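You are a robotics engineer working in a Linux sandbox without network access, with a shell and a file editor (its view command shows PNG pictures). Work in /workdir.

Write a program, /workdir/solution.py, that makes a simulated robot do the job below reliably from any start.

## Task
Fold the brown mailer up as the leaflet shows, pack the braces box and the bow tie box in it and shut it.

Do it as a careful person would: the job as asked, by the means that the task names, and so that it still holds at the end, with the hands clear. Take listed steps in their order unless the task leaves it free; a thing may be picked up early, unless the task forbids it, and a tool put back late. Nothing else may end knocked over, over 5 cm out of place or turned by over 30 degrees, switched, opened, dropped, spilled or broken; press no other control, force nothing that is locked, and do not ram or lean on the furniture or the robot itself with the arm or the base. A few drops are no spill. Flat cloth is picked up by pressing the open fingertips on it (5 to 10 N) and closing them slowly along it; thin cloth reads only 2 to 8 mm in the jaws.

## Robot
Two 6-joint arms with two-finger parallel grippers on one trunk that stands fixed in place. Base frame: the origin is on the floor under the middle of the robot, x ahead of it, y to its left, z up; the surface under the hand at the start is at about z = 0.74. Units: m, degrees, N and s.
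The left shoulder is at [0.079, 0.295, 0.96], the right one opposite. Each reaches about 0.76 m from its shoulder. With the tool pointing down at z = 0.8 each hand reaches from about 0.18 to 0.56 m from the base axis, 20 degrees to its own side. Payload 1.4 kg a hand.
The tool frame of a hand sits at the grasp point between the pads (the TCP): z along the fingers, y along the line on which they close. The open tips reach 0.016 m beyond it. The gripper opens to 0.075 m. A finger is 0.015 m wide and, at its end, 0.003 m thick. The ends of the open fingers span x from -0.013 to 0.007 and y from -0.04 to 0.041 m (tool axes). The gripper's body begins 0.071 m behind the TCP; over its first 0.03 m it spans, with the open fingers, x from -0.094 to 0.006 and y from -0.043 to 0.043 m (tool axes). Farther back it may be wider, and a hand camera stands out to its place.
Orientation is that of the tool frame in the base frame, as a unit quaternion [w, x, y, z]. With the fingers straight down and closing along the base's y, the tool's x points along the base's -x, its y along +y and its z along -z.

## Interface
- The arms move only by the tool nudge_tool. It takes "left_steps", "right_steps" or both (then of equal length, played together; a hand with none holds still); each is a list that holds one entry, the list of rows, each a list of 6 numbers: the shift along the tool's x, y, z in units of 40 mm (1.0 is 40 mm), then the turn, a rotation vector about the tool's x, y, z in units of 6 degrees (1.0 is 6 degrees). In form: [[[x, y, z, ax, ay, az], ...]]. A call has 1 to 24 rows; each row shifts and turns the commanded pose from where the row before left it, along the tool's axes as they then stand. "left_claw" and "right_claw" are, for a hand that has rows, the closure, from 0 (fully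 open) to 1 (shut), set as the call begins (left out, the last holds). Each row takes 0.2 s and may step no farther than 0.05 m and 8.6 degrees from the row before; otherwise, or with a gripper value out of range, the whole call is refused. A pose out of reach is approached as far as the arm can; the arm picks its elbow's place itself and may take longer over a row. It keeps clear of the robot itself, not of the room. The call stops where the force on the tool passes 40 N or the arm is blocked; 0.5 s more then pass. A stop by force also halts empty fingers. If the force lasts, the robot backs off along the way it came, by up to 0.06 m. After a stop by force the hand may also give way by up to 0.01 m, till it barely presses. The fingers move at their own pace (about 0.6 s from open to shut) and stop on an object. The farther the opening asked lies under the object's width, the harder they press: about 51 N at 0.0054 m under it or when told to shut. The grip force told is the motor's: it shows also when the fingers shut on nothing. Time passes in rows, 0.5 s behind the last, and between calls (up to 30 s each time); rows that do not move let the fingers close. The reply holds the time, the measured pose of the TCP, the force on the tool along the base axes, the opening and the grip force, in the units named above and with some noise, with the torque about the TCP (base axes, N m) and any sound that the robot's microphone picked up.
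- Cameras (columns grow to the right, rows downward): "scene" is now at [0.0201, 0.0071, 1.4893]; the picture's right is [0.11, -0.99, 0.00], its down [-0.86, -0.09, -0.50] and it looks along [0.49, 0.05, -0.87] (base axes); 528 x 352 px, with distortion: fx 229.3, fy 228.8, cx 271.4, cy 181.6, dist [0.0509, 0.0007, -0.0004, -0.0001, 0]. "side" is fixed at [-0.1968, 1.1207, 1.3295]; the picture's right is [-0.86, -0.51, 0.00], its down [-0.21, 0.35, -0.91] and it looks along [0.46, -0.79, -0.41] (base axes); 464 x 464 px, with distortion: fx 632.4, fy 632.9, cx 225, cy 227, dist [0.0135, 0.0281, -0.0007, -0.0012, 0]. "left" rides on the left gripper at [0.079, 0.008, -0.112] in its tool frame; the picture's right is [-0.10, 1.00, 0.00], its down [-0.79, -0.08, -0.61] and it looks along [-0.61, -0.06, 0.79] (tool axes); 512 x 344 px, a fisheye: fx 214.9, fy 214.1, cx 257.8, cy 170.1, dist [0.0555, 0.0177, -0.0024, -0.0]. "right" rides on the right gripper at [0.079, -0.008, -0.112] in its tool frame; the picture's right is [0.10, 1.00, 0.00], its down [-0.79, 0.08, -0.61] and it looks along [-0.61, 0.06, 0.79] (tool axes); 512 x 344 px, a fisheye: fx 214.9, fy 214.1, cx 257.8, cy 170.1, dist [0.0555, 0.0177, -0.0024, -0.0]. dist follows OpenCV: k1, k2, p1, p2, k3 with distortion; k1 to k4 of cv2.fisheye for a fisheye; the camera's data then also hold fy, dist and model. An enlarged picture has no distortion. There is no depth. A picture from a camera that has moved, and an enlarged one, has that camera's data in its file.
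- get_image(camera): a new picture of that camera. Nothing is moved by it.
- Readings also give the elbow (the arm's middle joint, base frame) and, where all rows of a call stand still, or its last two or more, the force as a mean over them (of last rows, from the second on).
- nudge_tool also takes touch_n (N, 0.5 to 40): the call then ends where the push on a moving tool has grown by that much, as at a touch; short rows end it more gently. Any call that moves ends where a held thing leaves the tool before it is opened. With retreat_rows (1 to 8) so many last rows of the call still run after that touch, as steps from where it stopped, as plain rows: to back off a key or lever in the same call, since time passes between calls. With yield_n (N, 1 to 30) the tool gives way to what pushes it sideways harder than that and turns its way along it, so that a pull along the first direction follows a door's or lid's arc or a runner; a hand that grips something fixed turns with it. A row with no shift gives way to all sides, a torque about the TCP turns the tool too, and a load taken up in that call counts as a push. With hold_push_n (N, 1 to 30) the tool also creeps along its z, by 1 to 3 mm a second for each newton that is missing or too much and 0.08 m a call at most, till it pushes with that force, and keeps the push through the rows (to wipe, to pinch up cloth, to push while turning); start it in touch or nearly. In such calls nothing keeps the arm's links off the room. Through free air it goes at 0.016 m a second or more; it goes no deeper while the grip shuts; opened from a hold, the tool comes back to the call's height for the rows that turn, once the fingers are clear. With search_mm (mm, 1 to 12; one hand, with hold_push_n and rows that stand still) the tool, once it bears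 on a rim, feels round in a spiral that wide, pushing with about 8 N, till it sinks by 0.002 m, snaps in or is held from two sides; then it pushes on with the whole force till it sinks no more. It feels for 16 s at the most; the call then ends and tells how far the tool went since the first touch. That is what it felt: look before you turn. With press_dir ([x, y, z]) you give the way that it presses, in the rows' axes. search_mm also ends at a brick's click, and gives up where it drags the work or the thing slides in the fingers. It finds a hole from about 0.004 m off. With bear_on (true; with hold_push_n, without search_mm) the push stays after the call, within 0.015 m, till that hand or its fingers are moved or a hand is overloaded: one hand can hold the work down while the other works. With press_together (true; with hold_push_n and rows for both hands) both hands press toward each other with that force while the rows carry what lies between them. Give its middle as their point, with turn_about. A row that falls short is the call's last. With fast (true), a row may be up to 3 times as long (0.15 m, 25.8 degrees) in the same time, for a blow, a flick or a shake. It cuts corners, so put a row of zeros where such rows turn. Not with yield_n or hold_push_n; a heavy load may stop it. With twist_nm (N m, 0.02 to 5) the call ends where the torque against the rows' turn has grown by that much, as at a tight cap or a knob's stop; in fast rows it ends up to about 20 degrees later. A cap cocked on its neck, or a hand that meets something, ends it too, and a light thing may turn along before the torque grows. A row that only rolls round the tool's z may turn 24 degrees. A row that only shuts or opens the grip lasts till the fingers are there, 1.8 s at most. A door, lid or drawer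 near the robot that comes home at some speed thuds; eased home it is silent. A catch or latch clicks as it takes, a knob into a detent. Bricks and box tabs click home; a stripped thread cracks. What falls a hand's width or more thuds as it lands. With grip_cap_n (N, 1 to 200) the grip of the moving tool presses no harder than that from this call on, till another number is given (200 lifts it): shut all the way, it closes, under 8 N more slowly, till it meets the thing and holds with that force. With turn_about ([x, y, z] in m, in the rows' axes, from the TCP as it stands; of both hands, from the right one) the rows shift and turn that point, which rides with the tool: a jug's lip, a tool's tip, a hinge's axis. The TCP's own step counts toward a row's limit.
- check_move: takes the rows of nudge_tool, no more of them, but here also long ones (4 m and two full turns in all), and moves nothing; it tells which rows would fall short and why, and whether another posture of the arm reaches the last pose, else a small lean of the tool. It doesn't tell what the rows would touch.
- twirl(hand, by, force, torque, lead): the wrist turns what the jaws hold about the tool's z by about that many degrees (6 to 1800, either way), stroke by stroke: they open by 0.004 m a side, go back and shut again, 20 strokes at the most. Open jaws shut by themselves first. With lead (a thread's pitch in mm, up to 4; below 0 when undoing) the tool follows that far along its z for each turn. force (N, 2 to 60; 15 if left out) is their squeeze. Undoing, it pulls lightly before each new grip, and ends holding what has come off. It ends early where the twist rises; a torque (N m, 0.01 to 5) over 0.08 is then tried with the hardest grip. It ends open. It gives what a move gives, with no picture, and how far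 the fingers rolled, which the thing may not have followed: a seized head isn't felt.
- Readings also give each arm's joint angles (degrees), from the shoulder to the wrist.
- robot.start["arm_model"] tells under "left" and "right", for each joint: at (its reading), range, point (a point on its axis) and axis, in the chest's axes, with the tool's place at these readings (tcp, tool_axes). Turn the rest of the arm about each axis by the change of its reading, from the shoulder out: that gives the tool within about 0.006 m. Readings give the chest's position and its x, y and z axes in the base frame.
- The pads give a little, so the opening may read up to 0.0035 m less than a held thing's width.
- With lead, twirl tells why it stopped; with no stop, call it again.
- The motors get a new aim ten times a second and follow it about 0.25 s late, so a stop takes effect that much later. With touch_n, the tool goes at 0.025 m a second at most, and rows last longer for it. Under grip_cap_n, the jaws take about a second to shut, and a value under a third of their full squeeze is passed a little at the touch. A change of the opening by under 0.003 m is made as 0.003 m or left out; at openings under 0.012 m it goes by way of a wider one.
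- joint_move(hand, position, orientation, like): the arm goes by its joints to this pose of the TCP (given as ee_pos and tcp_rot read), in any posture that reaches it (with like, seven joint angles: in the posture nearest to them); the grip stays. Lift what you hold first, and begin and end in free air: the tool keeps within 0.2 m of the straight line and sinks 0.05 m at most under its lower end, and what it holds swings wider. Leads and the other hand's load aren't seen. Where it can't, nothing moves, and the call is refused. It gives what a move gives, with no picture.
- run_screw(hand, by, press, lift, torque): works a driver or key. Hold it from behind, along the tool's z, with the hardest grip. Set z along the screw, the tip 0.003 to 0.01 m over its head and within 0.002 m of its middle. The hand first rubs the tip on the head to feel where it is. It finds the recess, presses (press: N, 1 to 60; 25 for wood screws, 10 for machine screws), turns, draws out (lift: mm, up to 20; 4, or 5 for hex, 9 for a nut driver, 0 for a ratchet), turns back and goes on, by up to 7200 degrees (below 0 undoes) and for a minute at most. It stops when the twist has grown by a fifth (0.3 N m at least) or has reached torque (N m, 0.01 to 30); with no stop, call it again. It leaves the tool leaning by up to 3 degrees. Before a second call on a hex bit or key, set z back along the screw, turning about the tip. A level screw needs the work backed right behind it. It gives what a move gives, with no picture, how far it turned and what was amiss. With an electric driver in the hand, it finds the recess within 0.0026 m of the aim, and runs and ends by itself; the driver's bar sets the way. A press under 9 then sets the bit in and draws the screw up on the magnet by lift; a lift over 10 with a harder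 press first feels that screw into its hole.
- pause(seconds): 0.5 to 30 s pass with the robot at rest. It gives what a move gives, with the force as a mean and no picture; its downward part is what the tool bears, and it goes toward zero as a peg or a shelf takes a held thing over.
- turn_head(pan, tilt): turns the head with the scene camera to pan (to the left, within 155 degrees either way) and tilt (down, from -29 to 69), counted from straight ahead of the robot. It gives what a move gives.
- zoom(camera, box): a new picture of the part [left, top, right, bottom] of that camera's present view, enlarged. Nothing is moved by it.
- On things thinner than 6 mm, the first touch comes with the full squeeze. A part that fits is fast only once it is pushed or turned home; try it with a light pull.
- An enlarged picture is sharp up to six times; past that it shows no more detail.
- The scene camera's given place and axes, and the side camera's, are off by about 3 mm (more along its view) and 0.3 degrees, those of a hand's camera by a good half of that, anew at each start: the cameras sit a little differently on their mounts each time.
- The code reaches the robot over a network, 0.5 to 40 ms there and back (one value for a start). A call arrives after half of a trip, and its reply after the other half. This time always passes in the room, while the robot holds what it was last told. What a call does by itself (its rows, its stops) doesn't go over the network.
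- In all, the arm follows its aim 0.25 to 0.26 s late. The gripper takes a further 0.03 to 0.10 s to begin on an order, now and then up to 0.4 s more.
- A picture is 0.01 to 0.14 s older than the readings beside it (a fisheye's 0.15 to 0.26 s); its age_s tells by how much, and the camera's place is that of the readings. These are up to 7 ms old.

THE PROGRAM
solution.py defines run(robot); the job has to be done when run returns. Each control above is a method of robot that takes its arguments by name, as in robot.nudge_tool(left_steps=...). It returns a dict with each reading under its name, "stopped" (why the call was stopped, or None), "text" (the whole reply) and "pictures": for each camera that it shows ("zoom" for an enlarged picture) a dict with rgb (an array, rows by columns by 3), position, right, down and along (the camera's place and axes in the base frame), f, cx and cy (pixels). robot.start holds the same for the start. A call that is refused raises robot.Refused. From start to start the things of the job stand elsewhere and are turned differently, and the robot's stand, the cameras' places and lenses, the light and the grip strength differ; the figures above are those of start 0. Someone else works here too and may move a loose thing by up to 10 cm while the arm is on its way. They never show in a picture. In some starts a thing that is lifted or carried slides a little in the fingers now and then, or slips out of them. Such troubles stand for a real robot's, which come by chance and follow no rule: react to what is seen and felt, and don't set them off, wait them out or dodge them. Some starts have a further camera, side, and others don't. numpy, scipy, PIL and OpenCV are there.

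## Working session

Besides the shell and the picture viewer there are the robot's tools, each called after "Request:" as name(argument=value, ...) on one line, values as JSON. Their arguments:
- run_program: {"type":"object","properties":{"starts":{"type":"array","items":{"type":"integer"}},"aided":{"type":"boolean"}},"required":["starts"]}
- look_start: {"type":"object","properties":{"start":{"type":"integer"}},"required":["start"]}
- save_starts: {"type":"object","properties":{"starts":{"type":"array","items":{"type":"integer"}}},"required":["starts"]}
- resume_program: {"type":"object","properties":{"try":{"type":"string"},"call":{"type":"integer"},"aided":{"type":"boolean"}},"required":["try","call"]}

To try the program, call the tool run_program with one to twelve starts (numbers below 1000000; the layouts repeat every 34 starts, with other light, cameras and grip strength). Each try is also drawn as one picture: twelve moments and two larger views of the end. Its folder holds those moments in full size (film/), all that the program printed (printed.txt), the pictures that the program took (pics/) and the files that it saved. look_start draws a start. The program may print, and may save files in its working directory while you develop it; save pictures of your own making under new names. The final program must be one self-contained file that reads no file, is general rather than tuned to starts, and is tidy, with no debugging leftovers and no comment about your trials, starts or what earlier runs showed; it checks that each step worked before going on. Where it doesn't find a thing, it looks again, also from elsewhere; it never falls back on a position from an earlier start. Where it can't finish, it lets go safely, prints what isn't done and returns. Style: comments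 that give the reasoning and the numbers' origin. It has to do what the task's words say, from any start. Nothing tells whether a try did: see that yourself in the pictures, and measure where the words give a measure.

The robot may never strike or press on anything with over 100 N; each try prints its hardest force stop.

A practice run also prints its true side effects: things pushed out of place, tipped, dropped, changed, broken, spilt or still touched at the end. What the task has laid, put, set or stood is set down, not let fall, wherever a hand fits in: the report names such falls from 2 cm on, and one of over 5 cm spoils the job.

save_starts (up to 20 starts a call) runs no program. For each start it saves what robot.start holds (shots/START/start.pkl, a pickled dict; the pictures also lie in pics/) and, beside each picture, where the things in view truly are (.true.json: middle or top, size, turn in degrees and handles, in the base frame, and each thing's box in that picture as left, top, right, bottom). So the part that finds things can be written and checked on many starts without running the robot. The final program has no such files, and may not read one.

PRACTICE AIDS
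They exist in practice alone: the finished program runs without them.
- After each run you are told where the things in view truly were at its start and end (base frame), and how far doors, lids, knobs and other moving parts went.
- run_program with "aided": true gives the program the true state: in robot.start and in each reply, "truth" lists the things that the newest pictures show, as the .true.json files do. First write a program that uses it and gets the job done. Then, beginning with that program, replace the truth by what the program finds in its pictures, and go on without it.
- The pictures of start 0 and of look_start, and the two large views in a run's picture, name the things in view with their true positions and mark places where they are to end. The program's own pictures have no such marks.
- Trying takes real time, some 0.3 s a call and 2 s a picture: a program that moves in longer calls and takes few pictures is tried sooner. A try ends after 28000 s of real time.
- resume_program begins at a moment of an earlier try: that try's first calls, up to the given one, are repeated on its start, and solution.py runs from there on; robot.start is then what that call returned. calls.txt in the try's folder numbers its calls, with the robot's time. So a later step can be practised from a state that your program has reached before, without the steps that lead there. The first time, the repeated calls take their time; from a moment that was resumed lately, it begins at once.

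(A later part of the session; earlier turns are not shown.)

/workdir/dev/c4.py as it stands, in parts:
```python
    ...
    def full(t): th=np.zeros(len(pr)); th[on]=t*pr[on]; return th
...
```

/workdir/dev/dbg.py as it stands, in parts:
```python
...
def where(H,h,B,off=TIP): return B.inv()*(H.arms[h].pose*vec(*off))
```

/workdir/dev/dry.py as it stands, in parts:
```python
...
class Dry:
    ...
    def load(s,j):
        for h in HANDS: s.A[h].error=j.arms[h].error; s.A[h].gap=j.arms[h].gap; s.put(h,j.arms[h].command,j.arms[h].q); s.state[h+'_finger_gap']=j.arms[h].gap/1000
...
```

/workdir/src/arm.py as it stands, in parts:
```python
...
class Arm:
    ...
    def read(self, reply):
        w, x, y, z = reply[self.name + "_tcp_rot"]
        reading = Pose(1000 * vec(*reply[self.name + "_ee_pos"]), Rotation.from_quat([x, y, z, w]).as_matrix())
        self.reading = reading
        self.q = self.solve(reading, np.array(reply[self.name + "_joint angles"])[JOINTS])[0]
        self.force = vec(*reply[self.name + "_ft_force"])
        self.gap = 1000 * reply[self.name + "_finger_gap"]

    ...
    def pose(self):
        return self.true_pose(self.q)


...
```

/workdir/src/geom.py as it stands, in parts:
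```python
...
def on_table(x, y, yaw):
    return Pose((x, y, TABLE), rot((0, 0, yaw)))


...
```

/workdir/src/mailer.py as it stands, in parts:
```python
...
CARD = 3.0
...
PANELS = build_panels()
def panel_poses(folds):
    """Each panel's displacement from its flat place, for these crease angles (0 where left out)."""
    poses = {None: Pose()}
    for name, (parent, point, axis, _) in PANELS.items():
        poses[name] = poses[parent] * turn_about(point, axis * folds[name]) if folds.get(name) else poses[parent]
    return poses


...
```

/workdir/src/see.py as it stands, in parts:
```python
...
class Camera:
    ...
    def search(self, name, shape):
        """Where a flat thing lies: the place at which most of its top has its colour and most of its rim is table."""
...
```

```bash
cd /workdir; ls runs | tail -20; for s in 1 29 9 19 3; do echo "##### $s"; grep -v '^\s*$' runs/083_start$s/log.txt | cut -c1-200 | grep -v goods | sed -n '1,200p' | awk '/== recal/{p=1} p' | head -70; done
```

```text
076_start33
077_start33
078_start0
078_start1
078_start2
078_start3
079_start0
080_start1
080_start19
080_start2
080_start29
080_start3
080_start9
081_start3
082_start3
083_start1
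083_start19
083_start29
083_start3
083_start9
##### 1
== recal call 144 t 138
  hold [28.9  0.  -0.6] [ 0.4 -0.5 19.3]
  lifted [216.9   0.   -1.2] [412,-12,0 y-94 t0] ro=6 rt=5 ri=4 lo=0 lt=-0 li=0
  lifted [216.7   0.   -1.2] [412,-12,0 y-94 t0] ro=6 rt=6 ri=5 lo=0 lt=-0 li=0
  pinched 2.1 [411,-12,0 y-94 t0] ro=8 rt=13 ri=14 lo=0 lt=-0 li=0
  hold [-127.    -7.6   -9.2] [ 1.4 -2.5 23.9]
  cocked [412,-15,0 y-94 t0] ro=2 rt=58 ri=12 lo=0 lt=-0 li=0
   ~~ 170 nudge_tool [ 4.  0. -1.] 2.0 start_walls:111/start_wall:91
  hold [ -2.5 -83.6  -3.7] [ 1.4 -1.6 24.7]
   ~~ 175 nudge_tool [-30.   1.  52.] 0.0 start_walls:111/start_wall:94
  tipped [387,-12,52 y-92 t61] F=61 B=-0 lid=-0 ro=12 rt=28 ri=0
   ~~ 177 nudge_tool [ 25.  -2. -28.] 0.0 start_walls:111/start_wall:97
   ~~ 180 nudge_tool [  7.   0. -24.] 0.0 start_walls:111/start_wall:99
  set [418,-13,1 y-92 t1] F=25 B=1 lid=0 ro=1 rt=34 ri=3
   ~~ 181 nudge_tool [-39.   3.   1.] 2.0 start_walls:110/shift_blank:118
  hold [-4.3 68.8 -5.1] [ 1.5 -2.6 26.7]
   ~~ 187 nudge_tool [32.  0. 50.] 0.0 start_walls:111/start_wall:94
  tipped [410,-9,51 y-91 t63] F=25 B=63 lid=0 ro=0 rt=31 ri=3
   ~~ 189 nudge_tool [-27.   0. -27.] 0.0 start_walls:111/start_wall:97
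   ~~ 192 nudge_tool [ -5.  -1. -24.] 0.0 start_walls:111/start_wall:99
  set [379,-7,1 y-91 t0] F=25 B=25 lid=0 ro=1 rt=34 ri=3
  free [379,-6,0 y-91 t0] F=25 B=25
== start_walls call 197 t 249
  hold [147.5  -8.5   0.2] [-0.3  1.3 28.9]
  bent [67.8  3.3 23. ] [ 1.5 -2.1 15.5] [379,-6,0 y-91 t0] B=156 lid=21 lw=1 rw=0 rbe=-57 ro=-0
  track [ 306.9   -8.  -111. ] [378,-6,1 y-91 t0] 
  set [378,-6,1 y-91 t0] F=26 B=96 lid=11 lw=1 rw=0 rbe=-31
== fold_back call 213 t 298
STOPPED to_440 joint_move was refused: it found no way there; nothing moved ['to:57', 'carry_blank:122', 'pinch_side:57', 'approach:153', 'jump:133']
##### 29
== recal call 184 t 189
  hold [28.7  2.   0.5] [-1.1  1.  22.5]
  lifted [215.5   0.   -2. ] [392,1,0 y-83 t0] ro=5 rt=5 ri=5 lo=0 lt=-0 li=0
  lifted [215.2   0.   -2. ] [392,1,0 y-83 t0] ro=6 rt=5 ri=5 lo=0 lt=-0 li=0
  pinched 2.1 [392,0,0 y-83 t0] ro=9 rt=12 ri=14 lo=0 lt=-0 li=0
   ~~ 204 nudge_tool [ 2. -4.  0.] 0.0 start_walls:106/cock_side:70/hold:15
  hold [-126.1   -5.5   -8.5] [ 2.  -2.7 23.1]
  cocked [393,-4,0 y-83 t0] ro=1 rt=59 ri=12 lo=0 lt=-0 li=0
   ~~ 210 nudge_tool [17.  3.  0.] -6.0 start_walls:110/shift_blank:118
  hold [ -2.8 -82.1  -3. ] [ 0.1 -1.6 27.3]
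   ~~ 216 nudge_tool [-31.  -1.  50.] -1.0 start_walls:111/start_wall:94
  tipped [379,0,50 y-89 t62] F=62 B=-0 lid=0 ro=1 rt=35 ri=3
   ~~ 218 nudge_tool [ 25.   0. -26.] 0.0 start_walls:111/start_wall:97
   ~~ 221 nudge_tool [  7.   0. -24.] 0.0 start_walls:111/start_wall:99
  set [411,0,1 y-89 t0] F=25 B=0 lid=0 ro=1 rt=34 ri=2
   ~~ 222 nudge_tool [-42.   1.   0.] 1.0 start_walls:110/shift_blank:118
  hold [-4.9 69.9 -3.9] [ 1.1 -0.9 26.4]
   ~~ 228 nudge_tool [32.  1. 51.] 0.0 start_walls:111/start_wall:94
  tipped [401,2,51 y-88 t64] F=26 B=64 lid=0 ro=2 rt=32 ri=2
   ~~ 230 nudge_tool [-27.  -1. -26.] 0.0 start_walls:111/start_wall:97
   ~~ 233 nudge_tool [ -5.   1. -25.] -1.0 start_walls:111/start_wall:99
  set [370,3,1 y-89 t1] F=26 B=26 lid=0 ro=0 rt=34 ri=3
  free [369,4,1 y-89 t0] F=26 B=26
== start_walls call 238 t 299
  hold [150.6 -11.6  -1.2] [ 2.9 -1.3 27.9]
  bent [67.9 22.1 16.7] [ 4.   0.1 15. ] [369,3,0 y-89 t0] B=150 lid=2 lw=1 rw=0 rbe=-33 ro=-0
  track [363.1   0.3 -89.2] [370,3,1 y-89 t0] 
  set [370,3,1 y-89 t0] F=26 B=89 lid=2 lw=1 rw=0 rbe=-16
== fold_back call 254 t 349
  pinched 2.1 [370,8,1 y-89 t0] ro=2 rt=31 ri=1 lo=0 lt=-0 li=0
   ~~ 261 nudge_tool [78. -3.  0.] -1.0 carry_blank:124/shift_blank:118
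  track [444.2   3.6 -90. ] [448,6,1 y-90 t0] 
== to_440 call 267 t 364
  hold [15.  15.5 -8.3] [ 0.9 -0.4 24.3]
  bent [ 64.2 -28.7  22.3] [-15.6   6.4  29.3] [449,5,0 y-91 t0] F=143 lfe=-10 rfe=-18
  track [447.1   3.1 -90.7] [450,5,0 y-91 t0] 
  set [450,5,0 y-91 t0] F=85 B=88 lid=1 lfe=-1 rfe=-7
== fold_front call 282 t 408
  hold [25.8 22.4 -7.7] [ 0.5  1.8 26. ]
  bent [450,5,0 y-91 t0] lfe=146 F=78 B=88
  hold [25.1 22.  -7.6] [ 0.6 -1.3 24.5]
  bent [450,5,0 y-90 t0] rfe=147 F=76 B=88
  pushed [450,5,0 y-90 t0] F=92 B=88
  track [450.1   2.5 -90.5] [453,5,0 y-90 t0] 
  set [453,5,0 y-90 t0] F=85 B=88 lfe=86 rfe=86 lbe=-16 rbe=-16 lw=0 rw=0
== fold_ears_front call 315 t 485
  pinched 2.1 [453,8,1 y-90 t0] ro=2 rt=31 ri=2 lo=0 lt=-0 li=0
   ~~ 323 nudge_tool [-79.  -3.   1.] 0.0 carry_blank:124/shift_blank:118
  track [371.    3.6 -89.9] [373,6,1 y-90 t0] 
== to_372 call 329 t 502
  hold [25.9 23.  -6.7] [ 0.   1.9 25.7]
  bent [373,6,0 y-90 t0] lbe=144 F=85 B=75
  hold [27.6 23.7 -5.6] [ 0.4 -1.9 26. ]
  bent [374,6,0 y-90 t0] rbe=138 F=85 B=73
  pushed [374,6,0 y-90 t0] F=85 B=92
  track [371.    4.2 -90. ] [374,6,0 y-90 t0] 
  set [374,6,0 y-90 t0] F=85 B=89 lfe=86 rfe=86 lbe=85 rbe=81 lw=0 rw=0
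== fold_ears_back call 363 t 580
  hold [33.3 21.4 -3.5] [-2.9  2.4 24.9]
  pinched 2.1 [375,6,0 y-90 t0] ro=5 rt=32 ri=-1 lo=0 lt=-0 li=0
  raised [376,5,1 y-90 t0] ro=73 rt=22 ri=-2 rfe=87 rbe=87 F=85 B=85
  let go [376,5,0 y-90 t0] ro=39 rt=30 ri=1 rfe=86 rbe=81 F=85 B=85
  rolled [377,5,0 y-90 t0] ro=90 rt=96 ri=62 rfe=90 rbe=90 F=86 B=86
   >> 388 stopped in row 2 (left hand): the force on the tool passed its limit a []
   ~~ 394 nudge_tool [4. 3. 1.] 1.0 lock_side:256
   >> 394 stopped in row 7 (right hand): the force on the tool passed its limit  []
STOPPED side_right stopped in row 7 (right hand): the force on the tool passed its limit at 44 N (the readings are from after the stop); the commanded pose is now the measured one ['side:58', 'lock_si
##### 9
== recal call 178 t 175
  hold [28.   2.2  0.5] [ 0.3  0.3 21.5]
  lifted [216.3   0.   -2.1] [334,0,0 y-92 t0] ro=6 rt=6 ri=5 lo=0 lt=-0 li=0
  lifted [216.2   0.   -2.1] [334,0,0 y-92 t0] ro=6 rt=6 ri=5 lo=0 lt=-0 li=0
  pinched 2.1 [334,0,0 y-92 t0] ro=9 rt=12 ri=14 lo=0 lt=-0 li=0
   ~~ 198 nudge_tool [ 2. -5.  0.] 0.0 start_walls:106/cock_side:70/hold:15
  hold [-127.    -2.9   -6.9] [ 0.2 -1.  21.6]
  cocked [335,-6,0 y-92 t0] ro=4 rt=56 ri=12 lo=-0 lt=-0 li=0
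   ~~ 204 nudge_tool [6. 1. 0.] 3.0 start_walls:111/start_wall:91
  hold [ -2.3 -80.7  -2.1] [ 0.1 -0.8 27.2]
   ~~ 209 nudge_tool [-29.   1.  53.] -1.0 start_walls:111/start_wall:94
  tipped [313,-2,53 y-90 t61] F=61 B=-0 lid=-0 ro=15 rt=24 ri=0
   ~~ 211 nudge_tool [ 24.  -1. -29.] 0.0 start_walls:111/start_wall:97
   ~~ 214 nudge_tool [  7.   1. -23.] 0.0 start_walls:111/start_wall:99
  set [344,-2,2 y-90 t1] F=25 B=1 lid=0 ro=1 rt=34 ri=3
   ~~ 215 nudge_tool [16. -1. -1.] -8.0 start_walls:111/start_wall:91
  hold [-3.6 69.6 -4.9] [-1.   0.9 26.4]
   ~~ 220 nudge_tool [27. -3. 49.] 2.0 start_walls:111/start_wall:94
  tipped [387,-6,49 y-96 t58] F=25 B=57 lid=0 ro=1 rt=36 ri=4
   ~~ 222 nudge_tool [-23.   3. -27.] -1.0 start_walls:111/start_wall:97
   ~~ 225 nudge_tool [-15.  -2. -22.] 4.0 start_walls:111/start_wall:99
  set [349,-4,0 y-92 t0] F=25 B=22 lid=-1 ro=2 rt=33 ri=3
  free [349,-4,1 y-92 t0] F=25 B=22
== start_walls call 230 t 284
  hold [148.4 -12.2  -0.6] [-3.   0.4 24.1]
  bent [66.2  1.9 24. ] [-2.1 -2.7 15.2] [349,-5,0 y-92 t0] B=155 lid=28 lw=1 rw=-8 rbe=-54 ro=-0
   ~~ 241 nudge_tool [-1.  4.  1.] 0.0 fold_back:142
  track [346.4  -3.  -91.8] [349,-1,0 y-92 t0] 
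  set [349,-1,0 y-92 t0] F=25 B=98 lid=25 lw=1 rw=-8 rbe=-29
== fold_back call 246 t 333
  pinched 2.1 [349,1,1 y-91 t0] ro=5 rt=29 ri=1 lo=0 lt=-0 li=-0
   ~~ 253 nudge_tool [94.  1.  0.] 1.0 carry_blank:124/shift_blank:118
  track [443.4   0.7 -90.1] [445,3,0 y-90 t0] 
== to_440 call 259 t 349
   ~~ 262 nudge_tool [50. 26.  0.] 1.0 fold_front:155/hold:14/approach:154
   ~~ 263 nudge_tool [10.  6.  0.] 0.0 fold_front:155/hold:15
  hold [ 0.6 35.5  5. ] [ 3.5  2.3 25.2]
  bent [ 77.7 -19.7   6.8] [-6.3 10.1 20.2] [504,35,0 y-89 t0] F=-0 lfe=1 rfe=1
   ~~ 272 nudge_tool [-56. -36.   0.] -6.0 fold_front:163/release:19/withdraw:158
  track [446.3  -2.4 -94.9] [448,-1,0 y-95 t0] 
  set [448,-1,0 y-95 t0] F=10 B=107 lid=26 lfe=1 rfe=1
== fold_front call 274 t 393
   ~~ 276 nudge_tool [58. 14.  0.] 4.0 fold_ears:202/hold:14/approach:154
   ~~ 277 nudge_tool [11.  3.  0.] 0.0 fold_ears:202/hold:15
  hold [18.9 35.2  2.5] [ 1.2  2.4 28.4]
  bent [517,16,0 y-91 t0] lfe=1 F=0 B=163
   ~~ 286 nudge_tool [-50. -24.   0.] -9.0 fold_ears:206/release:19/withdraw:158
   ~~ 288 joint_move [  0. -28.   0.] 0.0 fold_ears:202/hold:14/approach:153
   ~~ 289 nudge_tool [ 72. -43.   1.] -8.0 fold_ears:202/hold:14/approach:154
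   ~~ 290 nudge_tool [ 4. -1.  0.] 1.0 fold_ears:202/hold:15
  hold [24.8 23.5 -4.5] [-1.3 -2.  28.6]
  bent [543,-80,1 y-107 t0] rfe=1 F=-0 B=153
  pushed [543,-80,1 y-107 t0] F=-0 B=153
   ~~ 305 nudge_tool [-9. 13. -1.] 7.0 fold_ears:206/release:19/withdraw:158
  track [ 512.5  -15.6 -110.7] [534,-67,0 y-100 t0] 
  set [534,-67,0 y-100 t0] F=10 B=106 lfe=1 rfe=1 lbe=-45 rbe=-45 lw=1 rw=-8
== fold_ears_front call 307 t 470
   ~~ 311 nudge_tool [ 8. 17.  0.] 0.0 carry_blank:122/pinch_side:58
   ~~ 312 nudge_tool [4. 8. 3.] 0.0 carry_blank:122/pinch_side:59
   ~~ 313 nudge_tool [ 3.  3. -3.] 2.0 carry_blank:122/pinch_side:60
  pinched 0.0 [549,-39,0 y-98 t0] ro=3 rt=29 ri=1 lo=0 lt=-0 li=-0
  pinched 0.0 [549,-39,0 y-98 t0] ro=3 rt=29 ri=1 lo=0 lt=-0 li=-0
  pinched 0.0 [549,-39,0 y-98 t0] ro=3 rt=29 ri=1 lo=0 lt=-0 li=-0
  pinched 0.0 [549,-39,0 y-98 t0] ro=3 rt=29 ri=1 lo=0 lt=-0 li=-0
STOPPED to_372 the right side flap could not be picked up ['to:57', 'carry_blank:122']
##### 19
== recal call 188 t 196
  hold [27.2  2.3  0.6] [-0.4  0.8 20.7]
  lifted [216.9   0.   -2.6] [337,1,0 y-87 t0] ro=6 rt=5 ri=5 lo=0 lt=0 li=0
  lifted [216.9   0.   -2.6] [337,1,0 y-87 t0] ro=6 rt=6 ri=5 lo=0 lt=0 li=0
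  pinched 2.0 [337,0,0 y-87 t0] ro=10 rt=12 ri=13 lo=0 lt=0 li=0
   ~~ 208 nudge_tool [ 2. -5.  0.] 0.0 start_walls:106/cock_side:70/hold:15
  hold [-127.8   -3.    -6.3] [ 1.8 -2.5 22.8]
  cocked [339,-5,0 y-87 t0] ro=4 rt=57 ri=12 lo=0 lt=0 li=0
   ~~ 214 nudge_tool [10.  2.  1.] 4.0 start_walls:111/start_wall:91
  hold [ -2.7 -79.6  -2.8] [-0.8  0.5 26.9]
   ~~ 219 nudge_tool [-28.  -5.  50.] -2.0 start_walls:111/start_wall:94
  tipped [320,-6,50 y-85 t58] F=57 B=-0 lid=-0 ro=22 rt=20 ri=-2
   ~~ 221 nudge_tool [ 22.   1. -29.] 0.0 start_walls:111/start_wall:97
   ~~ 224 nudge_tool [  7.   4. -20.] -1.0 start_walls:111/start_wall:99
  set [352,0,2 y-85 t2] F=23 B=2 lid=0 ro=2 rt=33 ri=3
  hold [-3.6 71.1 -3.4] [-0.5 -0.7 26.3]
   ~~ 230 nudge_tool [31.  2. 50.] 1.0 start_walls:111/start_wall:94
  tipped [382,3,51 y-84 t62] F=23 B=62 lid=0 ro=1 rt=28 ri=4
   ~~ 232 nudge_tool [-26.  -2. -28.] -1.0 start_walls:111/start_wall:97
   ~~ 233 nudge_tool [4. 2. 2.] -1.0 start_walls:111/start_wall:98/release:19/withdraw:158
   ~~ 235 nudge_tool [  2.  -3. -24.] -2.0 start_walls:111/start_wall:99
  set [363,0,1 y-88 t1] F=23 B=25 lid=0 ro=4 rt=32 ri=2
  free [363,-1,0 y-88 t0] F=23 B=25
== start_walls call 240 t 305
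  hold [151.3  -5.6  -2.2] [-1.5  0.  26.3]
  bent [83.6 24.6  0.5] [3.  1.7 9. ] [364,-1,0 y-88 t0] B=22 lid=-2 lw=-1 rw=0 rbe=0 ro=-0
  track [368.1  -3.5 -88.5] [364,-1,1 y-88 t0] 
  set [364,-1,1 y-88 t0] F=24 B=22 lid=-2 lw=-1 rw=0 rbe=0
== fold_back call 256 t 354
  pinched 2.0 [364,1,1 y-89 t0] ro=7 rt=27 ri=0 lo=0 lt=-0 li=-0
   ~~ 263 nudge_tool [72.  2.  0.] -1.0 carry_blank:124/shift_blank:118
  track [440.9   0.8 -90.2] [436,3,1 y-90 t0] 
== to_440 call 269 t 369
  hold [15.6 17.5 -7.3] [-1.   0.6 24.8]
  bent [ 66.6 -23.   22.2] [-7.9  4.5 22.8] [437,3,0 y-91 t0] F=145 lfe=-17 rfe=-25
  track [443.2   0.2 -90.7] [437,3,1 y-91 t0] 
  set [437,3,1 y-91 t0] F=86 B=25 lid=-1 lfe=-6 rfe=-12
== fold_front call 284 t 414
  hold [26.4 23.9 -6.5] [ 0.8  1.4 24.5]
  bent [437,3,0 y-91 t0] lfe=146 F=78 B=25
  hold [25.9 23.1 -7.5] [-0.5 -1.9 24.6]
  bent [438,3,0 y-91 t0] rfe=148 F=77 B=26
  pushed [438,3,0 y-90 t0] F=92 B=26
  track [444.7   0.1 -90.5] [439,3,1 y-90 t0] 
  set [439,3,1 y-90 t0] F=87 B=26 lfe=86 rfe=88 lbe=0 rbe=0 lw=-1 rw=0
== fold_ears_front call 317 t 492
  pinched 2.0 [439,4,1 y-91 t0] ro=8 rt=27 ri=0 lo=0 lt=-0 li=-0
   ~~ 325 nudge_tool [-71.  -1.   0.] 1.0 carry_blank:124/shift_blank:118
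   ~~ 328 nudge_tool [1. 0. 7.] -1.0 carry_blank:125/let_go_side:80
   ~~ 329 nudge_tool [ 4. -2. 17.] 1.0 carry_blank:125/let_go_side:81/withdraw:158
  track [401.6  -1.3 -90. ] [373,1,25 y-90 t26] 
   ~~ 336 nudge_tool [ -8.  -4. -13.] 3.0 carry_blank:122/pinch_side:59
   ~~ 337 nudge_tool [-6. -6. -5.] 5.0 carry_blank:122/pinch_side:60
  pinched 2.0 [359,-9,7 y-82 t6] ro=7 rt=27 ri=-0 lo=0 lt=-0 li=-0
   ~~ 339 nudge_tool [-29.   1.   0.] 0.0 carry_blank:124/shift_blank:118
   ~~ 341 nudge_tool [-1. -1. -5.] 0.0 carry_blank:125/let_go_side:79
   ~~ 342 nudge_tool [ 2.  1. 10.] -1.0 carry_blank:125/let_go_side:80
   ~~ 343 nudge_tool [ 3. -3. 13.] 0.0 carry_blank:125/let_go_side:81/withdraw:158
  track [363.3  -6.9 -83.5] [335,-11,27 y-83 t27] 
   ~~ 350 nudge_tool [-2. -6. -8.] 4.0 carry_blank:122/pinch_side:59
   ~~ 351 nudge_tool [-11.  -7. -10.] 6.0 carry_blank:122/pinch_side:60
  pinched 2.0 [322,-24,9 y-73 t8] ro=7 rt=26 ri=-0 lo=1 lt=-0 li=-0
   ~~ 353 nudge_tool [ 5. 10.  0.] -6.0 carry_blank:124/shift_blank:118
   ~~ 354 nudge_tool [1. 1. 4.] 0.0 carry_blank:125/let_go_side:78
   ~~ 355 nudge_tool [-1. -1. -4.] 0.0 carry_blank:125/let_go_side:79
   ~~ 356 nudge_tool [2. 0. 7.] -1.0 carry_blank:125/let_go_side:80
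   ~~ 357 nudge_tool [ 3. -3. 11.] 0.0 carry_blank:125/let_go_side:81/withdraw:158
  track [359.1  -9.7 -80.2] [332,-17,26 y-80 t27] 
== to_372 call 359 t 539
  hold [25.4 22.9 -6.6] [-0.5  0.  23.5]
##### 3
== recal call 151 t 138
  hold [28.9  1.4  0.8] [-0.8  1.1 21.5]
  lifted [216.7   0.   -2.2] [381,17,0 y-88 t0] ro=5 rt=6 ri=5 lo=0 lt=0 li=0
  lifted [216.3   0.   -2.2] [381,17,0 y-88 t0] ro=6 rt=6 ri=5 lo=0 lt=0 li=0
  pinched 2.0 [381,17,0 y-88 t0] ro=10 rt=12 ri=13 lo=0 lt=0 li=0
   ~~ 171 nudge_tool [ 3. -5.  0.] -1.0 start_walls:106/cock_side:70/hold:15
  hold [-127.7   -5.1   -7.3] [ 2.2 -3.3 25.5]
  cocked [383,12,0 y-88 t0] ro=2 rt=56 ri=13 lo=0 lt=0 li=0
   ~~ 177 nudge_tool [ -3. -13.   1.] -1.0 start_walls:110/shift_blank:118
   ~~ 178 nudge_tool [5. 0. 0.] 3.0 start_walls:111/start_wall:91
  hold [ -2.1 -82.1  -3. ] [-1.4  0.2 25.6]
   ~~ 183 nudge_tool [-29.  -1.  51.] 0.0 start_walls:111/start_wall:94
  tipped [357,2,51 y-87 t61] F=60 B=-0 lid=0 ro=11 rt=29 ri=1
   ~~ 185 nudge_tool [ 24.   0. -27.] -1.0 start_walls:111/start_wall:97
   ~~ 188 nudge_tool [  7.   0. -23.] 0.0 start_walls:111/start_wall:99
  set [388,3,2 y-88 t1] F=25 B=1 lid=0 ro=0 rt=35 ri=3
  hold [-4.5 69.1 -4.1] [-0.2  0.2 27.1]
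   ~~ 194 nudge_tool [32.  1. 50.] 1.0 start_walls:111/start_wall:94
  tipped [419,6,51 y-88 t63] F=25 B=63 lid=0 ro=0 rt=31 ri=4
   ~~ 196 nudge_tool [-27.  -1. -26.] 0.0 start_walls:111/start_wall:97
   ~~ 199 nudge_tool [ -4.  -1. -24.] -1.0 start_walls:111/start_wall:99
  set [388,6,1 y-89 t0] F=25 B=25 lid=0 ro=1 rt=34 ri=3
  free [388,7,0 y-89 t0] F=25 B=25
== start_walls call 204 t 247
  hold [150.8 -13.1  -2.1] [ 5.  -2.1 26.4]
  bent [65.8  5.2 24.7] [-0.9 -2.8 16.1] [388,4,1 y-89 t0] B=156 lid=9 lw=0 rw=0 rbe=-58 ro=-0
  track [376.6   2.8 -89.2] [387,4,1 y-89 t0] 
  set [387,4,1 y-89 t0] F=25 B=94 lid=1 lw=0 rw=0 rbe=-32
== fold_back call 220 t 296
   ~~ 224 nudge_tool [0. 6. 0.] 0.0 carry_blank:122/pinch_side:59
  pinched 2.1 [386,12,2 y-89 t1] ro=2 rt=30 ri=2 lo=0 lt=0 li=0
   ~~ 227 nudge_tool [64. -4. -1.] 0.0 carry_blank:124/shift_blank:118
  track [440.    7.  -89.9] [451,9,0 y-89 t0] 
== to_440 call 233 t 311
  hold [13.6 14.2 -8.8] [ 2.1  0.7 22.5]
  bent [ 65.8 -28.3  22. ] [-11.2   5.5  26. ] [452,8,0 y-90 t0] F=142 lfe=-7 rfe=-14
  track [443.7   6.3 -90.2] [452,8,0 y-90 t0] 
  set [452,8,0 y-90 t0] F=84 B=91 lid=0 lfe=-1 rfe=-1
== fold_front call 248 t 355
  hold [23.5 21.6 -8.6] [ 2.1  2.3 24.7]
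  bent [452,8,0 y-90 t0] lfe=144 F=77 B=91
  hold [23.9 20.6 -8.2] [ 1.6 -0.7 25.5]
  bent [453,8,0 y-90 t0] rfe=150 F=74 B=91
  pushed [453,8,0 y-90 t0] F=92 B=91
  track [445.5   5.8 -90.1] [454,8,0 y-90 t0] 
  set [454,8,0 y-90 t0] F=84 B=91 lfe=85 rfe=88 lbe=-30 rbe=-32 lw=0 rw=0
== fold_ears_front call 281 t 431
   ~~ 286 nudge_tool [0. 5. 1.] 0.0 carry_blank:122/pinch_side:59
  pinched 2.0 [453,15,2 y-90 t1] ro=2 rt=30 ri=2 lo=0 lt=0 li=0
   ~~ 289 nudge_tool [-76.  -7.   0.] 1.0 carry_blank:124/shift_blank:118
  track [369.3   8.  -89.8] [377,9,0 y-89 t0] 
== to_372 call 295 t 447
  hold [25.4 21.1 -7.3] [ 0.6  2.6 24.6]
  bent [377,9,0 y-89 t0] lbe=139 F=84 B=79
  hold [26.  22.5 -6.6] [ 0.9 -0.2 24.7]
  bent [378,9,0 y-90 t0] rbe=142 F=84 B=76
  pushed [378,9,0 y-90 t0] F=84 B=92
  track [369.6   8.3 -89.9] [378,9,0 y-90 t0] 
  set [378,9,0 y-90 t0] F=84 B=92 lfe=85 rfe=88 lbe=82 rbe=84 lw=0 rw=0
== fold_ears_back call 329 t 524
  hold [33.4 20.  -3.8] [-2.2  3.3 24. ]
   >> 338 stopped in row 1 (left hand): the force on the tool passed its limit a []
  pinched 2.0 [380,9,0 y-90 t0] ro=7 rt=29 ri=1 lo=0 lt=0 li=0
  raised [380,9,1 y-89 t0] ro=77 rt=17 ri=-2 rfe=88 rbe=88 F=84 B=89
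  let go [380,9,0 y-90 t0] ro=41 rt=24 ri=0 rfe=88 rbe=84 F=84 B=89
  rolled [380,9,0 y-90 t0] ro=90 rt=98 ri=57 rfe=90 rbe=90 F=86 B=88
   ~~ 356 nudge_tool [6. 0. 0.] 1.0 lock_side:251
  pressed 12.3 [91.3 21.9  6. ] [-10.5  -1.1  34.9] ro=89.7 rt=70.0 ri=106.7 [389,10,0 y-86 t0] F=85 B=88 0
  pressed 11.700000000000001 [90.2 20.2  4.4] [-4.5 -0.4 27.4] ro=89.8 rt=69.6 ri=108.9 [389,12,0 y-86 t0] F=84 B=86 0
   ~~ 367 nudge_tool [4. 1. 1.] 0.0 lock_side:259
```

```bash
cd /workdir; cat dev/dbg.py dev/S dev/mont.py; ls runs/083_start3 runs/083_start3/film; head -c 1500 runs/083_start3/printed.txt
```

```text
import sys,os,json,pickle,re; sys.path.insert(0,'/workdir/src')
from see import *
np.set_printoptions(precision=1,suppress=True,linewidth=200)
LOG=open('log.txt','w')
def log(*a): print(*a,file=LOG,flush=True)
AB={'front wall':'F','back wall':'B','lid':'lid','tuck flap':'tuck'}
for s_,c_ in (('left','l'),('right','r')):
    for n_,a_ in (('front ear','fe'),('back ear','be'),('outer wall','o'),('wall top','t'),('inner wall','i'),('lid wing','w')): AB[s_+' '+n_]=c_+a_
class Spy:
    """wraps the robot: keeps truth, logs odd replies"""
    watch=True
    def __init__(s,r):
        s.r=r; s.start={**pickle.load(open(f'/workdir/shots/{start_no()%34}/start.pkl','rb')),**r.start} if 'arm_model' not in r.start else r.start; s.Refused=r.Refused; s.n=0; s.T={}; s.seen=[]; s.note(r.start); s.cams={}; s.last=r.start
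    def note(s,r):
        if 'truth' in r:
            s.seen=[t['name'].replace('brown mailer ','') for t in r['truth']]
            s.T.update(zip(s.seen,r['truth']))
    def __getattr__(s,name):
        def f(**k):
            b=s.T.get('brown mailer'); s.n+=1; r=getattr(s.r,name)(**k); s.note(r); c=s.T.get('brown mailer')
            if b and c and s.watch:
                d=1000*(np.array(c['centre'])-b['centre'])
                if np.linalg.norm(d)>4 or abs(wrap(c['yaw']-b['yaw']))>2:
                    import inspect; log('   ~~',s.n,name,d.round(),c['yaw']-b['yaw'],'/'.join(f'{f.function}:{f.lineno}' for f in inspect.stack()[::-1] if f.filename.endswith(('job.py','fold.py','pack.py')) and f.function!='go'))
            if name in('nudge_tool','joint_move','pause'):
                s.last=r
                ex=[l for l in r['text'].split('\n') if l.strip() and not l.startswith(('time','left_','right_','chest','head','left joints','right joints','stops so far'))]
                if 'held thing' in (r['stopped'] or '') and len(ex)<2: return r
                if ex or r['stopped']: log('   >>',s.n,(r['stopped'] or '')[:70],[e[:90] for e in ex if not e.startswith('stopped')])
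            return r
        return f
    def A(s,*ks):
        d={AB[n]:s.T[n]['now'] for n in s.seen if n in AB}
        return ' '.join(f"{k}={d[k]:.0f}" if k in d else k+'=?' for k in (ks or sorted(d)))
    def a(s,k):
        return [s.T[n]['now'] for n in s.T if AB.get(n)==k][0]
    def box(s):
        t=s.T['brown mailer']; return f"c={np.array(t['centre'])*1000} yaw={t['yaw']} tilt={t['tilt']}"
    def snap(s,cam,P=None,rad=150,name=None):
        if cam not in s.cams or P is None or cam in HANDS: p=s.get_image(camera=cam)['pictures'][cam]; s.cams[cam]=Camera(p)
        if P is not None:
            c=s.cams[cam]; u,v=c.project(P)[0]; r=rad*c.f[0]/np.linalg.norm(P-c.pose.p); H,W=c.rgb.shape[:2]; w=r*W/H
            p=s.zoom(camera=cam,box=[float(max(0,u-w)),float(max(0,v-r)),float(min(W,u+w)),float(min(H,v+r))])['pictures']['zoom']
        if name: cv2.imwrite(name+'.png',p['rgb'][:,:,::-1])
        return p
def start_no(): return int(re.search(r'start(\d+)',os.getcwd()).group(1))
DOWN=np.diag([-1.,1,-1])
def rest(h): return Pose((300,420*(1 if h=='left' else -1),1000),DOWN)
def views(arm,B,n=8):
    C=[]
    for dx,dy in ((-60,60),(40,60),(-60,-40),(40,-40),(0,0)):
        for yaw in range(-160,161,40):
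            for tilt in ((0,0),(0,35),(35,0),(-35,0),(0,-25)):
                R=rot((0,0,yaw))@DOWN@rot((*tilt,0)); P=Pose(B.p+(dx,dy*arm.side,110),R)
                c=P*(79,0,-112); al=R@(-0.61,0,0.79)
                if al[2]>-0.55 or np.linalg.norm(c+al*(TABLE-c[2])/al[2]-B*(0,30,0))>120 or (P*(-44,0,-190))[0]<240: continue
                q,miss=arm.joints_for(P,arm.first_guess(P))
                if miss<1 and arm.margin(q)>8: C.append((q,P))
    Q=np.array([c[0] for c in C])*(2,2,2,1,1,.5); I=[int(np.argmin(np.linalg.norm(Q-Q.mean(0),axis=1)))]
    while len(I)<n: I.append(int(np.argmax(np.linalg.norm(Q[:,None]-Q[I],axis=2).min(1))))
    return [C[i][1] for i in sorted(I,key=lambda i:C[i][0][5])]
def setup(robot):
    r=Spy(robot); H=Hands(r); f=f'/workdir/dev/cal{start_no()}.pkl'
    for h in HANDS: H.jump(h,rest(h))
    if 'dry' in os.getcwd() and not os.path.exists(f):
        t=r.T['brown mailer']; return r,H,on_table(t['centre'][0]*1000,t['centre'][1]*1000,t['yaw'])
    if not os.path.exists(f):
        t=r.T['brown mailer']; B=on_table(t['centre'][0]*1000,t['centre'][1]*1000,t['yaw']); S=[]
        for h in HANDS:
            for P in views(H.arms[h],B):
                H.jump(h,P); H.call('pause',seconds=0.5); s=Sight(H.arms[h],H.call('get_image',camera=h)['pictures'][h])
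                if s.match(B): S.append(s)
            H.jump(h,rest(h))
        B,cost=calibrate(H.arms,S,B); log('cal',len(S),cost,B.p,B.yaw)
        pickle.dump(({h:H.arms[h].error for h in HANDS},B),open(f,'wb'))
    e,B=pickle.load(open(f,'rb'))
    for h in HANDS: H.arms[h].error=e[h]; H.jump(h,rest(h))
    return r,H,B
TIP=vec(1.5,0,16)
def at(B,p,z,x,off=TIP):
    R=B.R@axes(z,x); return Pose(B*p-R@vec(*off),R)
def where(H,h,B,off=TIP): return B.inv()*(H.arms[h].pose*vec(*off))
#!/bin/bash
# usage: S RUN regex  -> matching log lines of each start of that run
cd /workdir; for d in $(ls -d runs/$1_start* | sort -t t -k3 -n); do echo "[${d##*start}] $(grep -E '^==' $d/log.txt | tail -1 | cut -c4-) $(grep -E STOPPED $d/log.txt | cut -c1-200) $(grep -A40 Traceback $d/printed.txt | grep -E 'Error' | tail -1)"; [ -n "$2" ] && grep -E "$2" $d/log.txt | cut -c1-${W:-150}; done
exit 0
import sys,glob,cv2,numpy as np,os
# usage: mont.py out cols scale pattern...   (patterns relative to newest run unless they hold a /)
out,cols,sc=sys.argv[1],int(sys.argv[2]),float(sys.argv[3])
run=sorted(glob.glob('/workdir/runs/*'),key=lambda d:int(os.path.basename(d).split('_')[0]))[-1]
fs=[]
for p in sys.argv[4:]: fs+=sorted(glob.glob(p if p.startswith(('/','runs')) else run+'/'+p))
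ims=[]; os.path.exists("/workdir/v/"+out+".png") and os.remove("/workdir/v/"+out+".png")
for f in fs:
    im=cv2.imread(f); W,H=int(528*sc),int(354*sc); k=min(W/im.shape[1],H/im.shape[0]); im=cv2.resize(im,None,fx=k,fy=k,interpolation=cv2.INTER_CUBIC if k>1 else cv2.INTER_AREA)
    if os.environ.get('G'): im=(255*(im/255.)**float(os.environ['G'])).astype(np.uint8)
    c=np.zeros((H,W,3),np.uint8); c[:im.shape[0],:im.shape[1]]=im[:H,:W]
    cv2.putText(c,(os.path.basename(os.path.dirname(f))+' ' if os.environ.get('D') else '')+os.path.basename(f)[:-4],(4,14),0,0.45,(0,255,255),1); ims.append(c)
while len(ims)%cols: ims.append(np.zeros_like(ims[0]))
cv2.imwrite('/workdir/v/'+out+'.png',np.vstack([np.hstack(ims[i:i+cols]) for i in range(0,len(ims),cols)])); print(run,len(fs))
runs/083_start3:
calls.txt
ck_calibrate.pkl
ck_fold_back.pkl
ck_fold_ears_back.pkl
ck_fold_ears_front.pkl
ck_fold_front.pkl
ck_park_bowtiebox.pkl
ck_park_bracesbox.pkl
ck_place_blank.pkl
ck_recal.pkl
ck_start_walls.pkl
ck_survey.pkl
ck_to_372.pkl
ck_to_440.pkl
d_005.pkl
d_059.pkl
d_097.pkl
d_149.pkl
d_220.pkl
d_233.pkl
d_248.pkl
d_281.pkl
d_295.pkl
d_329.pkl
film
film.png
log.txt
pics
printed.txt
solution.py

runs/083_start3/film:
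00_0s.png
01_21s.png
02_50s.png
03_67s.png
04_98s.png
05_135s.png
06_188s.png
07_265s.png
08_381s.png
09_447s.png
10_524s.png
11_588s.png
```

```bash
cd /workdir; ls runs/*/d_*.pkl | wc -l; ls -d runs/*/ | while read d; do n=$(ls $d/d_*.pkl 2>/dev/null | wc -l); [ $n -gt 0 ] && echo -n "$d:$n "; done; cat > dev/showd.py <<'E'
import sys,pickle,cv2,numpy as np; sys.path[:0]=['/workdir/src']
from see import *
fs=sys.argv[1:]; ims=[]
for f in fs:
    d=pickle.load(open(f,'rb')); im=d['rgb'][:,:,::-1]; im=(255*(im/255.)**0.75).astype(np.uint8); c=np.zeros((400,528,3),np.uint8); im=im[:400,:528]; c[:im.shape[0],:im.shape[1]]=im
    cv2.putText(c,f[5:]+str(d['rgb'].shape),(4,14),0,0.45,(0,255,255),1); ims.append(c)
while len(ims)%3: ims.append(0*ims[0])
cv2.imwrite('v/m.png',np.vstack([np.hstack(ims[i:i+3]) for i in range(0,len(ims),3)]))
E
python3 dev/showd.py runs/083_start3/d_{220,248,329}.pkl runs/083_start29/d_{254,315,363}.pkl runs/083_start9/d_246.pkl runs/083_start19/d_284.pkl runs/083_start1/d_213.pkl
```

```text
112
runs/080_start1/:10 runs/080_start19/:3 runs/080_start2/:8 runs/080_start29/:20 runs/080_start3/:10 runs/080_start9/:3 runs/083_start1/:7 runs/083_start19/:15 runs/083_start29/:15 runs/083_start3/:10 runs/083_start9/:11 
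```

View /workdir/v/m.png

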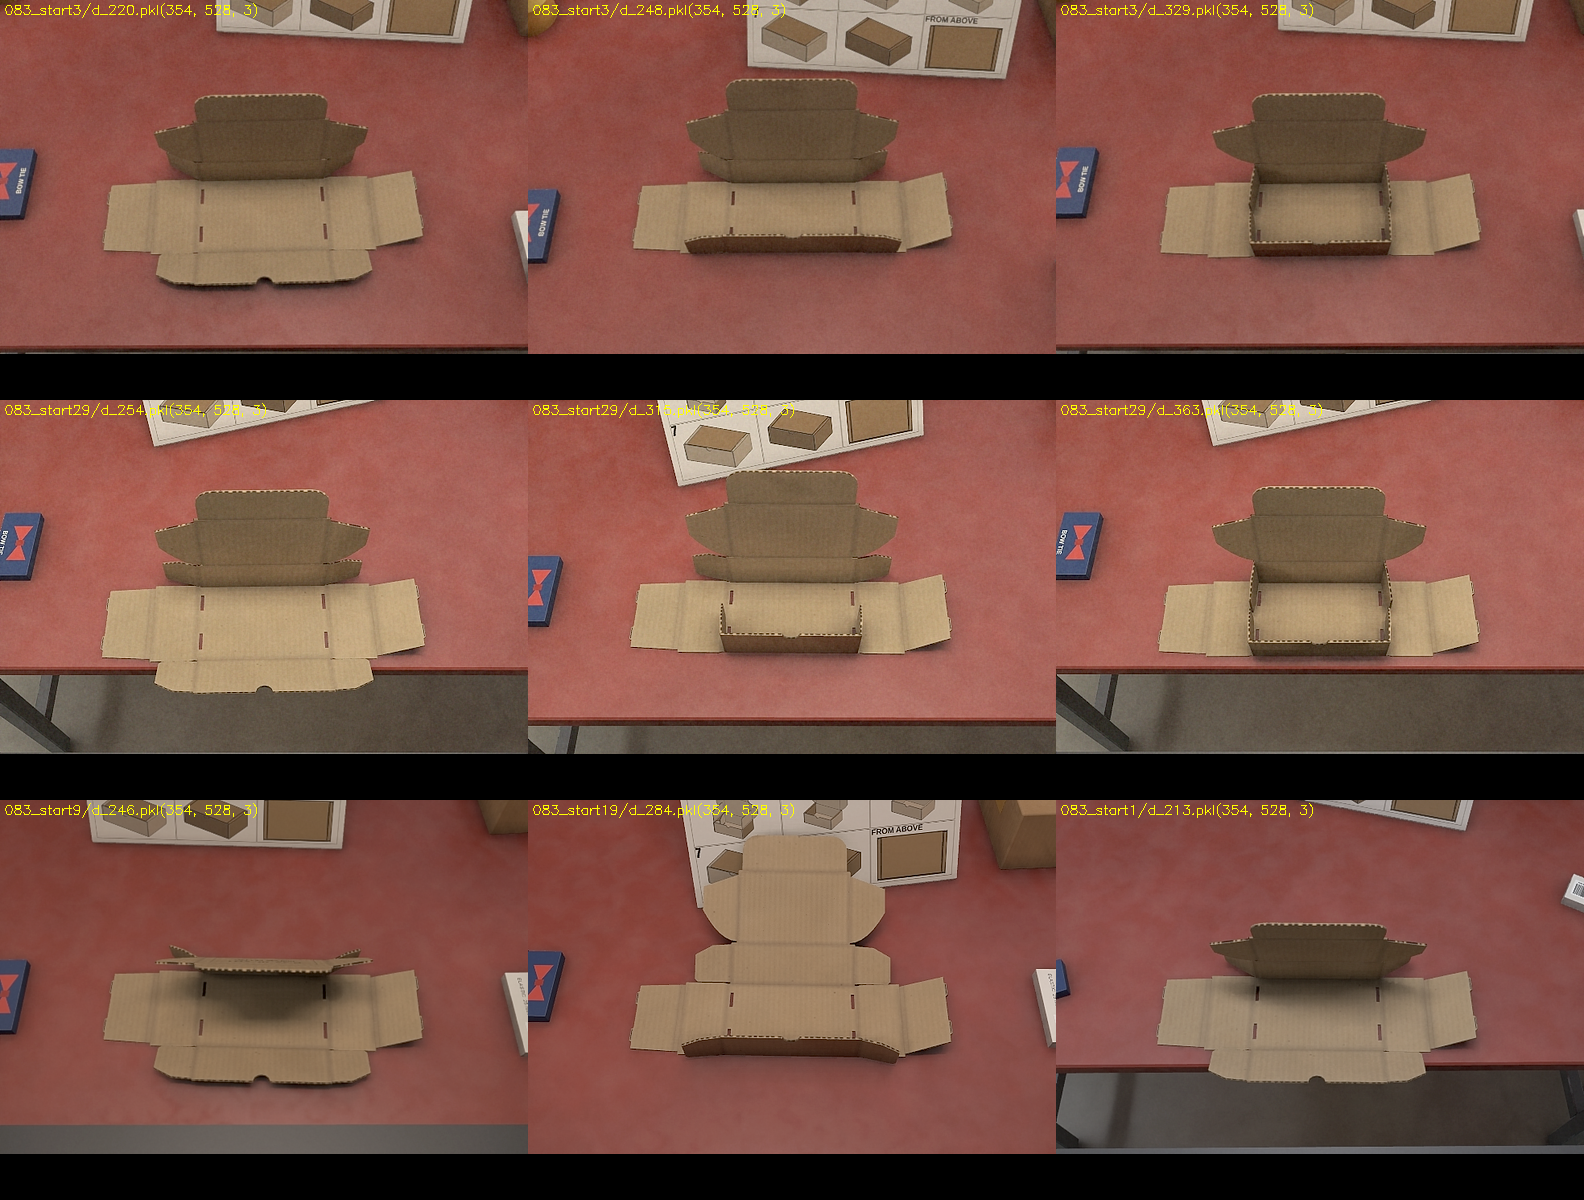

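```bash
cd /workdir; cat > dev/trk.py <<'E'
import sys,pickle,glob,time; sys.path[:0]=['/workdir/src']
from see import *
np.set_printoptions(precision=1,suppress=True,linewidth=200)
CORNERS={n:np.vstack([np.c_[p[3],np.full(len(p[3]),z)] for z in (0,CARD)]) for n,p in PANELS.items()}
class View:
    def __init__(self,cam,near,lam=0.5,s0=0.05,sref=0.25):
        self.cam=cam; self.lam,self.s0,self.sref=lam,s0,sref
        H,W=cam.green.shape
        self.xs=((np.arange(W)-cam.centre[0])/cam.f[0]).astype(np.float32); self.ys=((np.arange(H)-cam.centre[1])/cam.f[1]).astype(np.float32)[:,None]
        ray=cam.pose.R@np.stack(np.broadcast_arrays(self.xs,self.ys,1),1)
        x=cam.pose.p[0]+ray[:,0]*(TABLE-cam.pose.p[2])/ray[:,2]
        gain=cam.looks_like['mailer']-cam.table
        gain=np.where((x<near[0])|(x>near[1]),np.minimum(gain,0),gain)
        c=np.log(cv2.GaussianBlur(cam.rgb.astype(np.float32),(0,0),0.6)+8)
        self.layers=np.dstack([np.ones_like(gain),gain,c,(c*c).sum(2)]).reshape(-1,6).T.astype(float).copy()
    def faces(self,folds,pose):
        cam=self.cam; H,W=cam.green.shape
        near,faces=np.zeros((H,W),np.float32),np.zeros((H,W),np.uint8)
        poses,base=panel_poses(folds),cam.pose.inv()*pose
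        for i,(name,corners) in enumerate(CORNERS.items()):
            frame=base*poses[name]; P=frame*corners
            uv=cam.centre+cam.f*P[:,:2]/P[:,2:]
            (l,t),(r,b)=np.clip([uv.min(0),uv.max(0)+2],0,(W,H)).astype(int)
            if l==r or t==b: continue
            uv=(16*(uv-(l,t))).astype(np.int32); n=frame.R[:,2]
            k=len(P)//2; side=slice(k,None) if n@P[0]<0 else slice(k)
            mask=np.zeros((b-t,r-l),np.uint8)
            cv2.fillConvexPoly(mask,cv2.convexHull(uv),1,8,4); cv2.fillConvexPoly(mask,uv[side],2+i,8,4)
            a=(n/(n@P[side][0])).astype(np.float32)
            w=np.clip(a[0]*self.xs[l:r]+(a[1]*self.ys[t:b]+a[2]),np.float32(1/P[:,2].max()),np.float32(1/P[:,2].min()))
            front=(w>near[t:b,l:r])&(mask>0)
            np.copyto(near[t:b,l:r],w,where=front); np.copyto(faces[t:b,l:r],mask,where=front)
        return faces
    def cost(self,folds,pose):
        f=self.faces(folds,pose).ravel(); i=np.flatnonzero(f); f=f[i].astype(np.intp)
        n,g,*c,s=[np.bincount(f,l[i],20) for l in self.layers]
        var=(s-np.sum(np.square(c),0)/(n+1e-9))/(3*n+1e-9)
        return -g.sum()+self.lam*(n*0.5*np.log((var+self.s0**2)/self.sref**2)).sum()
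def load(f):
    d=pickle.load(open(f,'rb'))
    cam=Camera(dict(rgb=d['rgb'],f=d['f'][0],fy=d['f'][1],cx=d['centre'][0],cy=d['centre'][1],position=d['pose'].p/1000,right=d['pose'].R[:,0],down=d['pose'].R[:,1],along=d['pose'].R[:,2]))
    import os,re
    near=re.search(r'near ([\d.]+) far ([\d.]+)',open(os.path.dirname(f)+'/log.txt').read())
    return d,cam,[float(x) for x in near.groups()] if near else (250,700)
def nm(f,x,steps,sizes=(1,0.3)):
    x=np.array(x,float); steps=np.array(steps,float)
    for s in sizes:
        S=s*np.vstack([np.zeros(len(x)),np.eye(len(x))])
        r=minimize(lambda y:f(x+y*steps),S[0],method='Nelder-Mead',options=dict(initial_simplex=S,xatol=0.05,fatol=10)); x=x+r.x*steps
    return x
def overlay(v,folds,pose):
    f=v.faces(folds,pose); im=(255*(v.cam.rgb[:,:,::-1]/255.)**0.7).astype(np.uint8)
    im=cv2.resize(im,None,fx=2,fy=2,interpolation=cv2.INTER_CUBIC); f=cv2.resize(f,None,fx=2,fy=2,interpolation=cv2.INTER_NEAREST)
    e=(f!=np.roll(f,1,0))|(f!=np.roll(f,1,1)); im[e]=(im[e]*0.5+(0,127,0)).astype(np.uint8); return im
if __name__=='__main__':
    ims=[]
    for f in sys.argv[1:]:
        d,cam,near=load(f); v=View(cam,near); t=d['true']; A=d['angles']
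        t0=time.time(); x=nm(lambda x:v.cost(A,on_table(*x)),[1000*t['centre'][0],1000*t['centre'][1],t['yaw']],(6,6,2)); 
        print(f,x-[1000*t['centre'][0],1000*t['centre'][1],t['yaw']],time.time()-t0); t0=time.time(); v.cost(A,on_table(*x)); print(time.time()-t0)
        ims.append(overlay(v,A,on_table(*x))[120:620,130:930])
    cv2.imwrite('v/m.png',np.vstack([np.hstack(ims[i:i+2]) for i in range(0,len(ims),2)]))
E
python3 dev/trk.py runs/083_start3/d_329.pkl runs/083_start29/d_254.pkl runs/083_start1/d_213.pkl runs/083_start19/d_284.pkl
```

```text
runs/083_start3/d_329.pkl [-8.  -1.2  0.1] 0.3324851989746094
0.0024573802947998047
runs/083_start29/d_254.pkl [-3.5 -2.  -0.1] 0.39789915084838867
0.002802133560180664
runs/083_start1/d_213.pkl [1.9 9.1 1.6] 0.37819504737854004
0.0024688243865966797
runs/083_start19/d_284.pkl [ 3.4 -2.1  0. ] 0.3980991840362549
0.0026726722717285156
```

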